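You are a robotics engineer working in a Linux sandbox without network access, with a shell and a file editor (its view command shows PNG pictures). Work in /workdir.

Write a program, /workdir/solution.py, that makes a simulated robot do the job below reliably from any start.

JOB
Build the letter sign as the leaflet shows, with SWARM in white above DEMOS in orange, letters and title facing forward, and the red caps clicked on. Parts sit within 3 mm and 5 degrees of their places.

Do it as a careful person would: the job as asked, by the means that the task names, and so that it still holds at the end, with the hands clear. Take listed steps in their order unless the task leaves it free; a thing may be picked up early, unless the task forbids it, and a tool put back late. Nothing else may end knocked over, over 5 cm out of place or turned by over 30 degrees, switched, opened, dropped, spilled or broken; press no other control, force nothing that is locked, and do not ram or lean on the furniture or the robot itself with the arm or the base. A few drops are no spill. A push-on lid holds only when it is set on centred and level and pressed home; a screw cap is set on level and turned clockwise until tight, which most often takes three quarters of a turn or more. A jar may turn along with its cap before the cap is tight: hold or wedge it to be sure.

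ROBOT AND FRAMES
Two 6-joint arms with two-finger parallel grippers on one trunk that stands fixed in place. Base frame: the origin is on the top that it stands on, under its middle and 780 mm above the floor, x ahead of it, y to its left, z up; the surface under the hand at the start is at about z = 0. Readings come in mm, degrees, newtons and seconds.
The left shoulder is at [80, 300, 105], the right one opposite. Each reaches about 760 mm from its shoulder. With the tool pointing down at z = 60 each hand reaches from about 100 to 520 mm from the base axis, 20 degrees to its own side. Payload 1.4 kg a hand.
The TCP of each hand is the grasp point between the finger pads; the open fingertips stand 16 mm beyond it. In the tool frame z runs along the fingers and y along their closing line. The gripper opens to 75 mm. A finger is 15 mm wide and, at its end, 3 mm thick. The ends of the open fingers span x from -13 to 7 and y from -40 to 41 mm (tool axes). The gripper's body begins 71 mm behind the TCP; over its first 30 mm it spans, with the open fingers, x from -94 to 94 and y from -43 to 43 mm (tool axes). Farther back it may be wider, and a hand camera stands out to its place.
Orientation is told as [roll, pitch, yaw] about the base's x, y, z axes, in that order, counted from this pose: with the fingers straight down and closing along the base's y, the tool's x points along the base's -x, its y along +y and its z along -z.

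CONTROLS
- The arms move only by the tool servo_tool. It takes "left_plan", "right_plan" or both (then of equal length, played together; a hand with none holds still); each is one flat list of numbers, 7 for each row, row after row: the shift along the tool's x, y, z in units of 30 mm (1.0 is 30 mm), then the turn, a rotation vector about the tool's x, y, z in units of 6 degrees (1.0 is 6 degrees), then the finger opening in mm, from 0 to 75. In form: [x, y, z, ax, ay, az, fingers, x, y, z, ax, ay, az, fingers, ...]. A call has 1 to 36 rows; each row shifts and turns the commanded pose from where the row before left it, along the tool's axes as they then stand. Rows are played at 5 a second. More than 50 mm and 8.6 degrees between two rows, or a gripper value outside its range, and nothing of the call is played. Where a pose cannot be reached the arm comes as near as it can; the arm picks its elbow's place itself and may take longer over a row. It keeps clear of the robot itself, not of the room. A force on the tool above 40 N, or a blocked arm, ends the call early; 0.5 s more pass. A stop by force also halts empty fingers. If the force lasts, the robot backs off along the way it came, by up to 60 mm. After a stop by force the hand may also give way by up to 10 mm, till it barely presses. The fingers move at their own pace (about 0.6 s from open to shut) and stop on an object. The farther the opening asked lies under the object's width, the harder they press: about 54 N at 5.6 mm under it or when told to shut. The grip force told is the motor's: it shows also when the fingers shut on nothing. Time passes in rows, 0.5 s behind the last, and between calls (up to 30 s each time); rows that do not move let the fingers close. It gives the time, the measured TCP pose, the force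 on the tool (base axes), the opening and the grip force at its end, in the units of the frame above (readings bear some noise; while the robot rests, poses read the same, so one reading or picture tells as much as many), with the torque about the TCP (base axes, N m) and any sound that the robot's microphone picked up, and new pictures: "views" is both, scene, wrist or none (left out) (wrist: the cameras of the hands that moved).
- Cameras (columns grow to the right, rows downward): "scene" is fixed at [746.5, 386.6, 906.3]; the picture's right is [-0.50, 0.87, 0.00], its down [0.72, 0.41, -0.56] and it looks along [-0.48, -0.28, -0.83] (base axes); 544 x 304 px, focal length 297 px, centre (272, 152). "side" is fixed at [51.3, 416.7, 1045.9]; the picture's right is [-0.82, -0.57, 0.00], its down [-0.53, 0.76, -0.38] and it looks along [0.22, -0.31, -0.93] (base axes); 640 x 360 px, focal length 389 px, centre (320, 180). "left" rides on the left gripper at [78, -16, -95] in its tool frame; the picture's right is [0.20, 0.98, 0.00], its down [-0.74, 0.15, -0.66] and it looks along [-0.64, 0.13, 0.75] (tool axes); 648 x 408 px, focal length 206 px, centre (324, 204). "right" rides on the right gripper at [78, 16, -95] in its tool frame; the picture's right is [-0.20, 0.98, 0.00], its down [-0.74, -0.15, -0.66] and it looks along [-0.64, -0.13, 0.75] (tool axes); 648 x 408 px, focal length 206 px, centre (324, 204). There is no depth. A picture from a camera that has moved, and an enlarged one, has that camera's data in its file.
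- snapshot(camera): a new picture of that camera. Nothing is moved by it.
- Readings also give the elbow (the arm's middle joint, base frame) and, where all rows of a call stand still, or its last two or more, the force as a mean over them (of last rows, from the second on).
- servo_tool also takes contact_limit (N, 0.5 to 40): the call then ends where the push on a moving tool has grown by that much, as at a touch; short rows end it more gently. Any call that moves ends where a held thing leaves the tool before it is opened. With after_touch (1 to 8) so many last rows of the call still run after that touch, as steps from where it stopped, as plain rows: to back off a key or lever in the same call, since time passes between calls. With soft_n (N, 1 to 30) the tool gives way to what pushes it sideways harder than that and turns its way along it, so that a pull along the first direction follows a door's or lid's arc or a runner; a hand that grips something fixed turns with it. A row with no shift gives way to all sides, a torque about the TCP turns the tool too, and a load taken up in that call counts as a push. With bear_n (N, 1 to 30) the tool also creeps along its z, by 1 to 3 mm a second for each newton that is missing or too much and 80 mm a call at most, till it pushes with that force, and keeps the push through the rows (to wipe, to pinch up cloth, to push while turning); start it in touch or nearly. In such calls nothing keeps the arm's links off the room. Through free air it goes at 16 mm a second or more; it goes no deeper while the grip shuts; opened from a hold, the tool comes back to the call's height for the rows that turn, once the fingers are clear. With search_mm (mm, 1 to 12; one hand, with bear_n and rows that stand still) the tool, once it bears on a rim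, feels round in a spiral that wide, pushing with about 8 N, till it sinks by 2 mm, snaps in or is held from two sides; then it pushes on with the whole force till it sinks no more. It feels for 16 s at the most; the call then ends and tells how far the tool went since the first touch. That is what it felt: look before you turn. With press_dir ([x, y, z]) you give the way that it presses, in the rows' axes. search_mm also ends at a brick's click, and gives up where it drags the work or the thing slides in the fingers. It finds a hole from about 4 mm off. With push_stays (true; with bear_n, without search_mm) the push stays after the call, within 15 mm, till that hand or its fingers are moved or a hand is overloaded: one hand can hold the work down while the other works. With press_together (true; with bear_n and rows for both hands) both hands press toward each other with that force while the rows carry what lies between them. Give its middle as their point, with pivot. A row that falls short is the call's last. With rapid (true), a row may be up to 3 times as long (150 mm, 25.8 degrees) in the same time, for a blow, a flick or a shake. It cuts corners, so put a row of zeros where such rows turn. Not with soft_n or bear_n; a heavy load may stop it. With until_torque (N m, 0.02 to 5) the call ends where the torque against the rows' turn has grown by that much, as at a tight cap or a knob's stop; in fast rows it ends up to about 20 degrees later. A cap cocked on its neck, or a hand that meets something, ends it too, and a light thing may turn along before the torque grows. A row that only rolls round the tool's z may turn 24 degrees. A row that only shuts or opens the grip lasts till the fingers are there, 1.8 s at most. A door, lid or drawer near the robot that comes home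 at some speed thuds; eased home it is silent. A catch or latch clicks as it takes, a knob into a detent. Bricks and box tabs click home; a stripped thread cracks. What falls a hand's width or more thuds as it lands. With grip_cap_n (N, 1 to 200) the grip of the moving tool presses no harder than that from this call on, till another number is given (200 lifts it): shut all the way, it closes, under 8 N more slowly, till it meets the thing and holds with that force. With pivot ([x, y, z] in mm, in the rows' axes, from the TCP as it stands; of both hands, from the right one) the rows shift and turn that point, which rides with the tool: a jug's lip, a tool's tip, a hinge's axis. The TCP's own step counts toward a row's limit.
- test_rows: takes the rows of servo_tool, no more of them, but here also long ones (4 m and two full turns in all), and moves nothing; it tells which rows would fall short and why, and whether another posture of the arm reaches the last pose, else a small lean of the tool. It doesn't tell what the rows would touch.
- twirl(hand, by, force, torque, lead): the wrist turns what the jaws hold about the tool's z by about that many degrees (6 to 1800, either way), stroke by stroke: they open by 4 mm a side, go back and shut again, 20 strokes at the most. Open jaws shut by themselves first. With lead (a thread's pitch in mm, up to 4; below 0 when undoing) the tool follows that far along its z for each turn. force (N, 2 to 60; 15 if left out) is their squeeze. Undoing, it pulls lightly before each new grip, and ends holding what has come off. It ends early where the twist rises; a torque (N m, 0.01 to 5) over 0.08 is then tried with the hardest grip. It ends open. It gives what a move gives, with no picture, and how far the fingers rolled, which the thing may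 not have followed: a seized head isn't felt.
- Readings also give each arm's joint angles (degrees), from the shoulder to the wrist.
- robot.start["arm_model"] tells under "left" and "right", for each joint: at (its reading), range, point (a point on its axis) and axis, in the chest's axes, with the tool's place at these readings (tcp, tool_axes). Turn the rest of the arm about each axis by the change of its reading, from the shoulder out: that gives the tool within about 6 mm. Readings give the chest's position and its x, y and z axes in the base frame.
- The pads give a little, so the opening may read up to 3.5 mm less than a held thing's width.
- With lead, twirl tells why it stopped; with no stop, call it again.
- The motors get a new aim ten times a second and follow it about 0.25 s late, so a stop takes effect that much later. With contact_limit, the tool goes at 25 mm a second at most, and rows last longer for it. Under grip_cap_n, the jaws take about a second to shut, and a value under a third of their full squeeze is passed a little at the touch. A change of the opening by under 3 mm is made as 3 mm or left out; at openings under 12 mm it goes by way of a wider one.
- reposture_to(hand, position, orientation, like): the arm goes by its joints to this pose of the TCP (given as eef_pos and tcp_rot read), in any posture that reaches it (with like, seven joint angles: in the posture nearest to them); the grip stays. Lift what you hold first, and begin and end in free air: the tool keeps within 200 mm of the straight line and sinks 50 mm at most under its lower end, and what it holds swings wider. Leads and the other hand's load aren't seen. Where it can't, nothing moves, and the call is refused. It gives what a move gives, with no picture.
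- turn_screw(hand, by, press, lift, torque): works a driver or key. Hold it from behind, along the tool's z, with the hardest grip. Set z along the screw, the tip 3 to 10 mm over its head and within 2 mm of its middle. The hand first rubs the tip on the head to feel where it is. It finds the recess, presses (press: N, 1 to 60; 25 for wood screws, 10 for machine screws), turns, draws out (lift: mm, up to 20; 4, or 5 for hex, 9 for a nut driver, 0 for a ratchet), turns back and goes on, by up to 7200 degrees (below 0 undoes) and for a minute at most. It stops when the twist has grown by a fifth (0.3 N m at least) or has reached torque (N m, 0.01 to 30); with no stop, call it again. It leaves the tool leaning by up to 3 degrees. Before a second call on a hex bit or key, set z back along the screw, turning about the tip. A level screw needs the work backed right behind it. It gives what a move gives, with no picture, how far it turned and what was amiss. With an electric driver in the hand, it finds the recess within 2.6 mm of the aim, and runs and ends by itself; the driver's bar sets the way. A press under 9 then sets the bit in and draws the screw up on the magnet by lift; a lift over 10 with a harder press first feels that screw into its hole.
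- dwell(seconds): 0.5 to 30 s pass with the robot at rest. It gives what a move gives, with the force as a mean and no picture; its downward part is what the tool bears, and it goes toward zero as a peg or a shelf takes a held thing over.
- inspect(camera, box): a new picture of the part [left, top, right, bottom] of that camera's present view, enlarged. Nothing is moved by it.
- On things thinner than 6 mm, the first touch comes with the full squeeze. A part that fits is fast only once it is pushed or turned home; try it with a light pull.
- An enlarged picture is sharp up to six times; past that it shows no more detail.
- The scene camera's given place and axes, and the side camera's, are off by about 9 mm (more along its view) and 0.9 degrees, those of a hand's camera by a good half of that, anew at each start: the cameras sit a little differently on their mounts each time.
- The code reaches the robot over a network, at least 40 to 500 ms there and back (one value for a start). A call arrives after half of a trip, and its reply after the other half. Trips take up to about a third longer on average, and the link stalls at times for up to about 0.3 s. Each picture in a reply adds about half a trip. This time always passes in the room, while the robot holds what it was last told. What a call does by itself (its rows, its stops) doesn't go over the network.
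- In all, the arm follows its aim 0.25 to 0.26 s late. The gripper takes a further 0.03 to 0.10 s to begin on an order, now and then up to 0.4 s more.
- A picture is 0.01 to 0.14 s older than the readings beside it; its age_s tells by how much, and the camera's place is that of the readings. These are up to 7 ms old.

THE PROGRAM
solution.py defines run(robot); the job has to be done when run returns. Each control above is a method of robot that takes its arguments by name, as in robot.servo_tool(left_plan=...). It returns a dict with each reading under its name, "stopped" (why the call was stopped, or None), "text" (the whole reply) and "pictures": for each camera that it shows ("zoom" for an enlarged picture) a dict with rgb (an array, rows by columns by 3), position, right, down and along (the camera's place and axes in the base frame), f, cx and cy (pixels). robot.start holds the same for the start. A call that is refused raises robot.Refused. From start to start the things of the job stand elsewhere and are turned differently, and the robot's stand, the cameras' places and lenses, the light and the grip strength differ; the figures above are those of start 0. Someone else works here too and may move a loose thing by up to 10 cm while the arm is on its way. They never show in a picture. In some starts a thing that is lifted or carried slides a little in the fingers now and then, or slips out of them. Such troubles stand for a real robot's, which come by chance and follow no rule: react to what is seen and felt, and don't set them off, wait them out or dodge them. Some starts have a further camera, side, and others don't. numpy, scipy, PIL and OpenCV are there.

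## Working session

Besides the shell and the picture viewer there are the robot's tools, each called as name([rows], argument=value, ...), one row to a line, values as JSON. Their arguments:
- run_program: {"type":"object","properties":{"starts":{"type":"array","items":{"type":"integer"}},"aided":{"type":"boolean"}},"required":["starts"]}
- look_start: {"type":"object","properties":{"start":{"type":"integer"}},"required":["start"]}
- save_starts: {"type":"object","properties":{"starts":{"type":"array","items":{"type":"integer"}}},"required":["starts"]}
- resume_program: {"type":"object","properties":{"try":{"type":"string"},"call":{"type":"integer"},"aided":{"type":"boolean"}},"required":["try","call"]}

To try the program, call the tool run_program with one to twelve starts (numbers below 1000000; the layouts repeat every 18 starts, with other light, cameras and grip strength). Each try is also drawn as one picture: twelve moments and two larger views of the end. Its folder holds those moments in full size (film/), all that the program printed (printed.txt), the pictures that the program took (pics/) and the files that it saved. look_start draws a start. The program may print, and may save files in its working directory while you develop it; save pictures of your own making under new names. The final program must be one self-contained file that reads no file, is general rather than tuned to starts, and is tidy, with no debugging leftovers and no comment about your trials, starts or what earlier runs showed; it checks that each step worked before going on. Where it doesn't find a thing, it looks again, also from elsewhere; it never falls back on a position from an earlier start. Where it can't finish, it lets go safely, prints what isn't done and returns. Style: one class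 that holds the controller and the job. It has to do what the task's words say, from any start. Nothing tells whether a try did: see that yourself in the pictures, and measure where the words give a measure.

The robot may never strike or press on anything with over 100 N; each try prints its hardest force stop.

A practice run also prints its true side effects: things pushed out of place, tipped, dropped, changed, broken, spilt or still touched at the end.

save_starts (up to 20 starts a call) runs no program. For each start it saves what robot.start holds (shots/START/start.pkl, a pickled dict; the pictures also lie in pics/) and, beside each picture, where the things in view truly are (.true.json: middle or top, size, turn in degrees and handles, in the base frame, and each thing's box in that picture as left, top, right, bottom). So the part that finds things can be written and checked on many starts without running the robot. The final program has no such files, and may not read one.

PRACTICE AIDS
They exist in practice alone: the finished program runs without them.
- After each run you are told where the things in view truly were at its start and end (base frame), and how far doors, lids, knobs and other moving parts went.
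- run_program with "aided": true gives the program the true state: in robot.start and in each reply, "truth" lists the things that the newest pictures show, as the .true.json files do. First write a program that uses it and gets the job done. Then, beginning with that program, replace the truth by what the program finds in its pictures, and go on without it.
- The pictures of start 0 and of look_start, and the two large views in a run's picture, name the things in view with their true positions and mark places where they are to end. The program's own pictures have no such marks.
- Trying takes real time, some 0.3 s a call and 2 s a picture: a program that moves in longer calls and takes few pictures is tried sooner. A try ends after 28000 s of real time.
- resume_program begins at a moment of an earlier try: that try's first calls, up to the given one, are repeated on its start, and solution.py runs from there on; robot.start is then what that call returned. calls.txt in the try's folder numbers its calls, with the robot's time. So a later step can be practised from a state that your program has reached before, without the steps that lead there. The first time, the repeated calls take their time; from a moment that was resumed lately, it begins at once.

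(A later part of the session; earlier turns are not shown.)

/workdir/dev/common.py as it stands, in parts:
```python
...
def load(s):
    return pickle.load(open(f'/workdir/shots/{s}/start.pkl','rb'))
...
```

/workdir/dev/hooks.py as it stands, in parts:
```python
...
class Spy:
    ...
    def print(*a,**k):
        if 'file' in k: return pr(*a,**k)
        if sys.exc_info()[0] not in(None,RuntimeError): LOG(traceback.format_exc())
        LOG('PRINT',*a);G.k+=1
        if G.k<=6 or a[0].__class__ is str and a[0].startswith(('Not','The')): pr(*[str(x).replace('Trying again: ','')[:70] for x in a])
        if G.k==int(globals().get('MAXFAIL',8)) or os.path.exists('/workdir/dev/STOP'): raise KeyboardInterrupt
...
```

```bash
cd /workdir; ls runs/020_start4/pics | head -3; python3 - <<'E'
import cv2,glob,numpy as np
rows=[]
for s,ns in ((4,(37,41,72,80)),(2,(38,64,73,103)),(8,(39,52,63,63)),(7,(31,62,62,62)),(1,(43,63,70,70))):
    fs=sorted(glob.glob(f'runs/020_start{s}/pics/*zoom*.png'))
    rows.append(np.hstack([cv2.resize(cv2.imread(fs[n-1]),(324,204),interpolation=cv2.INTER_AREA) for n in ns]))
cv2.imwrite('v/a.png',np.vstack(rows))
E
```

```text
000_left.json
000_left.png
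000_right.json
```

View /workdir/v/a.png

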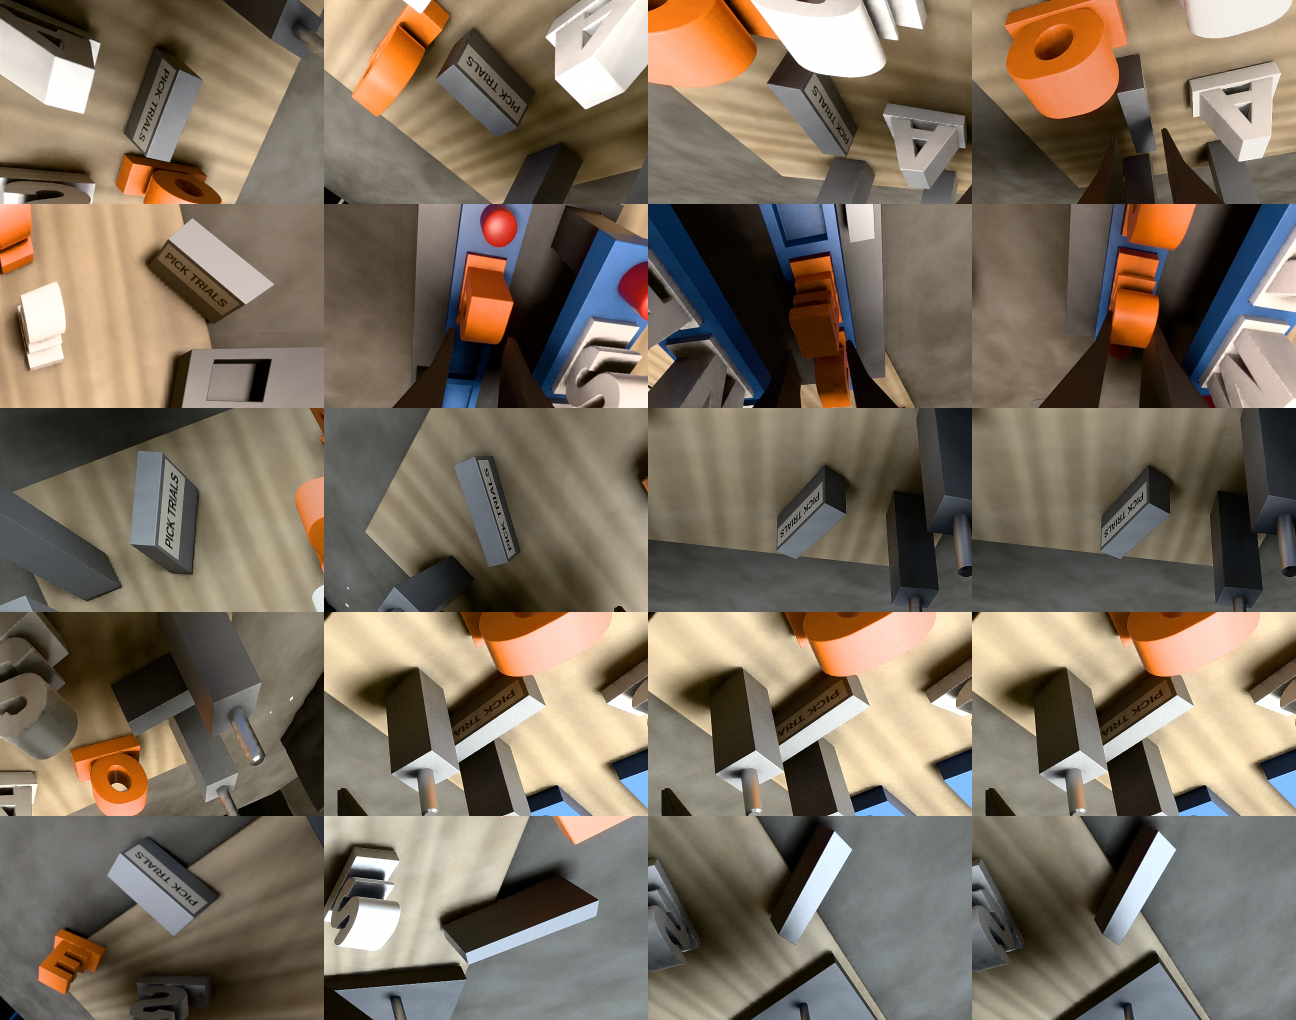

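```bash
cd /workdir; ls runs/020_start1 | grep -v '^o[0-9]' | tr '\n' ' '; python3 - <<'E'
import json,re,glob,numpy as np
for s in (3,7,4,0,8,2,9,1):
    T=[]
    for f in glob.glob(f'shots/{s}/pics/*.true.json'):
        d=json.load(open(f));d=d if isinstance(d,list) else d.get('things',d)
        T+=[(t['name'],np.array(t.get('middle') or t.get('top'))) for t in d]
    L=open(f'runs/020_start{s}/log.txt').read();out=[]
    first=L.split('SEAT 1 ')[0]
    for m in re.finditer(r'IDENT .*?-> (\w+)@\[(.*?)\]',first):
        p=np.array(m[2].split(),float);n,q=min(T,key=lambda t:np.linalg.norm(t[1][:2]-p[:2]))
        if np.linalg.norm(q[:2]-p[:2])>(14 if s not in (7,8) else 28): out.append(f'{m[1]}{p[:2].astype(int)}')
    print(s,'snaps',L.count('snap'),'heard',set(re.findall(r'HEARD (.*)',L)),out)
E
grep -E "IDENT|SEARCH" runs/020_start1/log.txt | cut -c1-150 | sed -n '4,40p'
```

```text
calls.txt film film.png log.txt pics printed.txt solution.py state1.pkl state10.pkl state11.pkl state12.pkl state13.pkl state14.pkl state15.pkl state16.pkl state17.pkl state18.pkl state19.pkl state2.pkl state3.pkl state4.pkl state5.pkl state6.pkl state7.pkl state8.pkl state9.pkl [111 135s] IDENT oD@[320 425  33] yaw-90 tilt0 -> oD@[320 425  33] yaw-90 tilt0 [20, 28, 45] oD 121/0.62 oD -50/0.31 oO -52/0.31
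[111 135s] IDENT oO@[ 380 -142   33] yaw67 tilt0 -> oO@[ 380 -142   33] yaw67 tilt0 [34, 39, 65] oO 105/0.58 oO 101/0.57 oD -41/0.33
[111 135s] IDENT oE@[ 221 -153   33] yaw33 tilt0 -> oE@[ 221 -153   33] yaw33 tilt1 [40, 58, 66] oE 162/0.67 oE 71/0.53 oD -31/0.35
[111 135s] IDENT cap@[468 500  15] yaw-9 tilt3 -> cap@[467 499  15] yaw-1 tilt0 [21, 52, 72] cap 18/0.56 cap 17/0.56 cap -3/0.38
[111 135s] IDENT cap@[468 449  15] yaw-2 tilt2 -> cap@[468 449  15] yaw-4 tilt0 [22, 53, 73] cap 32/0.60 cap 31/0.60 cap -1/0.40
[111 135s] IDENT cap@[436 403  15] yaw-8 tilt2 -> cap@[436 403  15] yaw-9 tilt0 [23, 54, 74] cap 36/0.67 cap 33/0.64 cap -3/0.39
[111 135s] IDENT cap@[287 566  15] yaw-0 tilt0 -> DROPPED [24, 29, 46] cap -8/0.26 cap -8/0.26 cap -13/0.16
[111 135s] IDENT wR@[255 425  33] yaw-90 tilt0 -> wR@[255 425  33] yaw-90 tilt0 [30, 47] wR 75/0.49 wR -1/0.30 wS -6/0.21
[111 135s] IDENT wA@[425 -93  33] yaw91 tilt0 -> wA@[425 -93  33] yaw91 tilt0 [35, 41, 59] wA 165/0.68 wA 152/0.65 wR -37/0.34
[111 135s] IDENT riser@[ 464 -145   55] yaw0 tilt0 -> riser@[ 464 -145   55] yaw-0 tilt0 [36, 60] riser 85/0.65
[111 135s] IDENT riser@[464 -70  55] yaw0 tilt0 -> riser@[464 -70  55] yaw0 tilt0 [37, 61, 67] riser 207/0.75
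[111 135s] IDENT oM@[255 510  33] yaw90 tilt0 -> oM@[255 510  33] yaw-90 tilt0 [31, 48, 76] oM 208/0.75 oM 207/0.75 oD -40/0.33
[111 135s] IDENT oS@[385 426  33] yaw-90 tilt0 -> oS@[385 426  33] yaw-90 tilt0 [25, 49, 55] oS 63/0.56 oS 23/0.46 oO 14/0.43
[111 135s] IDENT wS@[ 297 -100   33] yaw65 tilt0 -> wS@[ 297 -100   33] yaw65 tilt0 [42, 62, 68] wS 116/0.32 wS 41/0.26 wR 5/0.26
[111 135s] IDENT wW@[399 502  33] yaw56 tilt0 -> wM@[399 502  33] yaw56 tilt0 [26, 56] wM 113/0.65 wM 112/0.68 wA -35/0.30
[111 135s] IDENT wM@[229 428  33] yaw90 tilt0 -> DROPPED [32, 50] wR -53/0.21 wR -74/0.11 wS -85/0.14
[111 135s] IDENT title@[214 -56  20] yaw19 tilt12 -> title@[214 -56  21] yaw-161 tilt12 [43, 63, 70] title 131/0.48 title 66/0.38
[111 135s] SEARCH cap [286.64 565.81   6.  ]
[125 154s] IDENT cap@[287 566  15] yaw7 tilt0 -> cap@[287 566  15] yaw8 tilt0 [82, 84] cap 30/0.69 cap 30/0.68 cap 5/0.43
[225 282s] SEARCH rail [359.96 178.38 148.71]
[239 299s] IDENT rail@[394 178  14] yaw90 tilt0 -> rail@[394 178  14] yaw90 tilt0 [123, 125] rail 92/0.63 rail 85/0.61 rail 24/0.46
[597 648s] SEARCH white W None
[629 708s] IDENT wW@[320 510  33] yaw90 tilt0 -> wW@[320 510  33] yaw90 tilt0 [283, 285] wW 138/0.58 wW 136/0.61 wA -37/0.25
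[706 795s] SEARCH white M [426.42 468.3  126.08]
[720 817s] IDENT wM@[410 519  33] yaw32 tilt0 -> wM@[410 519  33] yaw-148 tilt0 [319, 321] wM 122/0.68 wM 120/0.69 wR -22/0.31Traceback (most recent call last):
  File "<stdin>", line 10, in <module>
  File "<stdin>", line 10, in <lambda>
IndexError: too many indices for array: array is 0-dimensional, but 1 were indexed
```

```bash
cd /workdir; python3 - <<'E'
import json,re,glob,numpy as np
for s in (3,7,4,0,8,2,9,1):
    T=[]
    for f in glob.glob(f'shots/{s}/pics/*.true.json'):
        d=json.load(open(f));d=d if isinstance(d,list) else d.get('things',d)
        for t in d:
            p=[v for k,v in t.items() if k.startswith(('middle','top'))]
            if p: T.append((t['name'],np.array(p[0])))
    L=open(f'runs/020_start{s}/log.txt').read();out=[]
    first=L.split('SEAT 1 ')[0]
    for m in re.finditer(r'IDENT .*?-> (\w+)@\[(.*?)\]',first):
        p=np.array(m[2].split(),float);n,q=min(T,key=lambda t:np.linalg.norm(t[1][:2]-p[:2]))
        if np.linalg.norm(q[:2]-p[:2])>(14 if s not in (7,8) else 28): out.append(f'{m[1]}{p[:2].astype(int)}')
    print(s,'snaps',L.count('snap'),'heard',set(re.findall(r'HEARD (.*)',L)),out)
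E
awk '/^\[471 /,/^\[640 /' runs/020_start2/log.txt | grep -v -E 'miss|travel' | cut -c1-130 | awk 'NR<30 || /PRINT|GRASP|PLACE|IDENT|HEARD|pressed|VERIFY/'
```

```text
[471 573s]  glide [ 0.  0. 16.] err [-1.   0.  -2.1] [-0.3  0.2  0. ] q [ 0.   0.2  0.2 -0.   0.  -0. ] F [0.3, 0.9, -0.9]
[471 573s] PLACE lower right cap [159. -81.  37.] tilt 0 lean 0
[474 582s]  see#232 f206 cap 0.71 d [-0.4  0.4 -0.7 -1.6  1.   0. ] tool [ 0.7 -0.2  0.3  0.   0.  -0.1] rail80 rail72 board92 bas
[475 582s]  see#233 f432 cap 0.79 d [-0.1  0.5 -0.4  0.9  0.2  0. ] tool [ 0.  0.  0. -0. -0.  0.] rail74 rail64 base67 riser79
[476 583s]  glide [ 3.   0.3 -2.7] err [-1.6 -0.3 -2.2] [0.3 0.1 0.2] q [-0.3  0.3  0.  -0.   0.   0.1] F [0.1, 0.1, 0.4]
[477 583s]  see#234 f430 cap 0.84 d [-0.   0.  -0.1  0.2  0.1  0. ] tool [-0.3  0.4 -0.2 -0.  -0.   0. ] rail78 rail65 base59 rise
[478 584s]  glide [ 1.7  1.  -1.5] err [-0.3 -0.2  0. ] [ 0.   0.  -0.1] q [-0.   0.1 -0.1  0.   0.   0.1] F [0.7, -2.7, -0.4]
[479 584s]  see#235 f429 cap 0.82 d [-0.   0.1 -0.1  0.1  0.1  0. ] tool [ 0.1 -0.1  0.   0.  -0.  -0. ] rail77 rail67 base47 rise
[480 587s]  glide [  0.3   0.1 -17.9] err [-0.2 -0.   7.1] [ 0.1 -0.  -0.1] q [ 0.  -0.1 -1.4  1.6 -0.1  0.1] F [0.5, -0.5, 6.0]
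[480 587s]  height 5.63
[480 587s]  height 5.63
[481 588s]  height 4.52
[482 590s]  height 3.95
[483 591s]  height 2.32
[484 592s]  height -3.44
[485 594s]  height -10.44
[486 595s]  height -1.02
[487 596s]  glide [0. 0. 7.] err [ 1.9 -1.2  3.7] [-0.3  0.6 -0. ] q [-0.   0.2 -1.   0.7  0.7  0.1] F [0.1, -0.3, -0.8]
[487 596s]  height 9.79
[487 596s]  pressed False [ 1.2 -2.1  9.6]
[488 598s]  glide [-1.2  2.1 16.4] err [-0.4 -1.6 -2.5] [-0.   0.4 -0.1] q [-0.2  0.5 -0.2 -0.3  0.4  0.4] F [-0.6, -0.6, -0.5]
[489 598s]  see#236 f206 cap 0.32 d [-0.1  0.   1.5  0.6 -0.1  0. ] tool [ 0.   0.1  0.  -0.1 -0.1  0.1] rail83 rail72 board97 bas
[490 598s]  see#237 f435 cap 0.47 d [ 0.3  1.4  1.6 10.3 -2.8  0.2] tool [ 0.  0.  0. -0. -0.  0.] rail78 rail67 base69 riser79
[491 601s]  glide [-2.2  0.7 -6.2] err [ 0.3 -0.7 -1.3] [ 0.4  0.1 -0.1] q [ 0.1  0.6 -0.6  0.4 -0.   0.1] F [-0.4, 1.7, -0.3]
[492 601s]  see#238 f426 cap 0.90 d [ 0.5  2.   0.3  7.8 -1.8  0.2] tool [-0.   0.6  0.1 -0.1 -0.1  0. ] rail70 rail61 base65 rise
[493 603s]  glide [-1.3  0.9 -2.4] err [-0.8 -0.7 -0.6] [-0.1  0.2  0.1] q [-0.2  0.2 -0.2  0.   0.2  0.1] F [0.8, 1.7, -0.5]
[494 603s]  see#239 f425 cap 0.83 d [ 0.1 -0.1  0.4  0.1 -0.3  0. ] tool [ 0.1 -0.1  0.1  0.  -0.  -0. ] rail72 rail60 base67 rise
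[495 604s]  glide [ 0.6  0.4 -1.2] err [-0.3 -0.3 -0.7] [ 0.1  0.  -0. ] q [-0.   0.2 -0.2  0.1 -0.1  0.1] F [0.2, -1.7, -0.2]
[496 604s]  see#240 f421 cap 0.87 d [ 0.1 -0.   0.2  0.1 -0.1  0. ] tool [ 0.   0.1  0.2 -0.  -0.  -0. ] rail70 rail61 base75 rise
[504 616s]  pressed False [-0.7 -1.4  7.9]
[523 634s]  pressed False [-1.3 -1.8  5.6]
[538 650s]  pressed False [-1.  -3.5 11.4]
[550 662s]  pressed False [-0.1 -0.8  6.1]
[567 679s]  pressed False [ 0.  -0.4  8.3]
[568 681s] PRINT Trying again: the lower right cap does not go in
[568 681s] PLACE stage [320. -25.   6.] tilt 0 lean 19
[577 697s] GRASP lower right cap cap@[320 -25  15] yaw-45 tilt0 right cost 1.4 w18.0 lean 0 at [ 0.  0. 24.]
[587 712s] PLACE lower right cap [161. -82.  39.] tilt 0 lean 0
[604 728s]   HEARD snap
[605 730s]  pressed True [-0.6 -0.4 -1.5]
[611 735s] VERIFY lower right cap [ 0.3  0.3  0.  -0.1  0.3 -1.1] ok
[611 735s] GRASP upper right cap cap@[375 344  15] yaw-4 tilt0 left cost 3.6 w18.0 lean 12 at [-3.  1. 23.]
[619 748s] PRINT Trying again: the fingers met something beside the cap
[626 755s] IDENT cap@[375 344  15] yaw-2 tilt0 -> cap@[375 344  15] yaw-2 tilt0 [280, 282] cap 26/0.65 cap 24/0.63 cap -1/0.29
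[626 755s] GRASP upper right cap cap@[375 344  15] yaw-2 tilt0 left cost 3.6 w18.0 lean 12 at [ 0.  3. 23.]
[635 766s] PRINT Trying again: the fingers met something beside the capTraceback (most recent call last):
  File "<stdin>", line 12, in <module>
ValueError: min() iterable argument is empty
```

```bash
cd /workdir; ls shots/3 shots/3/pics | tr '\n' ' '; head -c 300 $(find shots/3 -name '*.true.json' | head -1); for s in 3 7 4 0 8 2 9 1; do echo $s $(grep HEARD runs/020_start$s/log.txt | awk '{print $4}' | sort | uniq -c) $(grep -c "pressed True" runs/020_start$s/log.txt); done; awk '/^\[611 /,/^\[660 /' runs/020_start2/log.txt | grep -v -E 'miss|IDENT' | cut -c1-130 | head -30
```

```text
shots/3: pics start.pkl  shots/3/pics: 000_left.json 000_left.png 000_left.true.json 000_right.json 000_right.png 000_right.true.json 000_scene.json 000_scene.png 000_scene.true.json 000_side.json 000_side.png 000_side.true.json {"time_s": 0.0, "things": [{"name": "sign base", "centre": [281.0, 82.0, 28.0], "size": [360.0, 125.0, 44.0], "yaw": -90.0, "tilt": 0, "foot_top_z": [6.0, 50.0], "box": [248, 163, 350, 248]}, {"name": "title block", "centre": [214.0, -131.0, 20.0], "size": [58.0, 14.0, 28.0], "yaw": 25.0, "tilt": 0,3 4 snap 4
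7 4 snap 4
4 4 snap 4
0 0
8 4 snap 4
2 4 snap 4
9 4 snap 4
1 4 snap 4
[611 735s]  see#275 f467 cap 0.74 d [ 0.1  0.1  0.1 -0.1  0.  -0.6] tool [-0.   0.   0.1  0.1  0.  -0. ] rail72 rail66 base71 rise
[611 735s] VERIFY lower right cap [ 0.3  0.3  0.  -0.1  0.3 -1.1] ok
[611 735s] SEAT 9 upper right cap cpu 62
[611 735s] GRASP upper right cap cap@[375 344  15] yaw-4 tilt0 left cost 3.6 w18.0 lean 12 at [-3.  1. 23.]
[612 741s]  travel right [ -8 -22   5 -22   0   0] [ 310 -342  268] err [-0.3  0.2 -0.1 -0.2  0.5  0. ]
[613 743s]  travel left [ 10   9  20 -40  -7 -27] [365 347  54] err [ 0.1 -0.1  0.8 -0.5 -0.1  0.1]
[614 743s]  see#276 f206 cap 0.70 d [ 1.6  0.6  0.3 -0.  -0.2 -3.8] tool [ 0.5 -0.6  0.2  0.1  0.1 -0.1] rail98 rail98 board51 bas
[615 743s]  see#277 f484 cap 0.65 d [ 0.  -0.1 -0.1 -0.1 -0.2  2.3] tool [ 0.  -0.1 -0.1 -0.   0.   0. ] board87 oD70 wW76 wM69 oS
[616 745s]  glide [ 4.4  0.8 -1.9] err [ 0.4 -0.6 -0.3] [-0.  -0.4 -0.3] q [ 0.  -0.2  0.3 -0.5 -0.2  0.3] F [0.2, -0.6, 0.0]
[617 745s]  see#278 f470 cap 0.67 d [ 0.2  0.2 -0.   0.1 -0.2  0.7] tool [ 0.1 -0.2  0.   0.   0.1  0. ] board95 oD72 wW76 wM65 oS
[618 747s]  glide [  4.2  -1.1 -22.2] err [-2.5 -0.1 -1.3] [-0.1  0.1  0.2] q [-0.  -0.4  0.8 -0.4  0.1 -0.1] F [0.3, 0.4, 0.9]
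[619 748s]  glide [2.5 0.1 1.3] err [-2.9 -0.9 -1.8] [0.2 0.2 0.1] q [-0.  -0.2  0.7 -0.2 -0.1 -0.1] F [-0.9, -0.5, -0.5]
[619 748s] PRINT Trying again: the fingers met something beside the cap
[620 750s]  glide [-5.4  2.2 27.4] err [-1.8 -0.3 -2.6] [ 0.1 -0.1 -0.1] q [ 0.1 -0.2  0.9 -0.6 -0.1  0.1] F [0.3, -0.1, -0.4]
[621 753s]  travel left [ 23  13   3 -40   5 -37] [409 481 119] err [-0.  -0.4  0.3  0.2  0.1 -0.1]
[624 755s]  travel left [ -6   8   8 -37   7  -8] [413 286 115] err [-0.2  0.1  0.1 -0.   0.1  0. ]
[626 755s] GRASP upper right cap cap@[375 344  15] yaw-2 tilt0 left cost 3.6 w18.0 lean 12 at [ 0.  3. 23.]
[627 760s]  travel left [   9   11   17  -27  -12 -101] [374 352  57] err [ 0.  -0.2  0.4  0.   0.   0.2]
[628 760s]  see#283 f206 cap 0.60 d [ 0.3  0.4  0.4 -0.1  0.   0.1] tool [-0.1 -0.1  0.5 -0.1  0.1  0.1] rail52 board87 base52 oD5
[629 760s]  see#284 f481 cap 0.58 d [-0.1 -0.  -0.1 -0.1 -0.   0.1] tool [ 0. -0. -0. -0.  0. -0.] rail85 base77 oD64 wW78 wM81 oS
[630 762s]  glide [ 1.8  0.3 -4.6] err [-2.1 -0.4 -0.5] [ 0.3 -0.1 -0. ] q [ 0.  -0.1  0.3  0.2 -0.  -0.1] F [1.6, -0.7, 1.6]
[631 762s]   CREEP 1.77
[631 762s]  see#285 f470 cap 0.52 d [ 1.4 -0.5  0.6 -0.  -0.1 -1. ] tool [ 0.1 -0.7  0.6 -0.  -0.  -0.1] rail63 base76 oD41 wW73 w
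[632 763s]  glide [ 3.5 -0.8 -1.8] err [-1.8 -0.1  0.4] [-0.  -0.1 -0.3] q [ 0.1 -0.4  0.4 -0.  -0.1  0.2] F [-0.8, -0.4, 0.6]
[633 763s]  see#286 f465 cap 0.59 d [-1.   0.8 -0.5 -0.2 -0.1 -4. ] tool [-0.1  0.2 -0.4 -0.   0.1  0.1] rail85 base96 oD64 wW80 w
[634 765s]  glide [  0.9  -3.2 -20.4] err [-2.3 -0.3 -1.2] [ 0.  -0.1 -0. ] q [ 0.1 -0.3  0.7 -0.3 -0.1 -0.1] F [0.1, -0.3, 1.4]
[635 766s]  glide [2.3 0.3 1.2] err [-3.4 -0.4 -2.5] [ 0.5 -0.2 -0.1] q [ 0.1  0.   0.6 -0.  -0.1 -0.1] F [-2.3, -1.3, 0.2]
[635 766s] PRINT Trying again: the fingers met something beside the cap
[636 767s]  glide [ 0.9  6.8 31.3] err [-1.4 -1.7 -1.1] [ 0.3 -0.2 -0.1] q [-0.2  0.   0.2  0.  -0.1  0.3] F [0.7, -0.5, -1.0]
[637 770s]  travel left [ 11  -7  28 -25 -26 -82] [312 312  97] err [ 0.5 -0.6  0.6  0.  -0.  -0.6]
```

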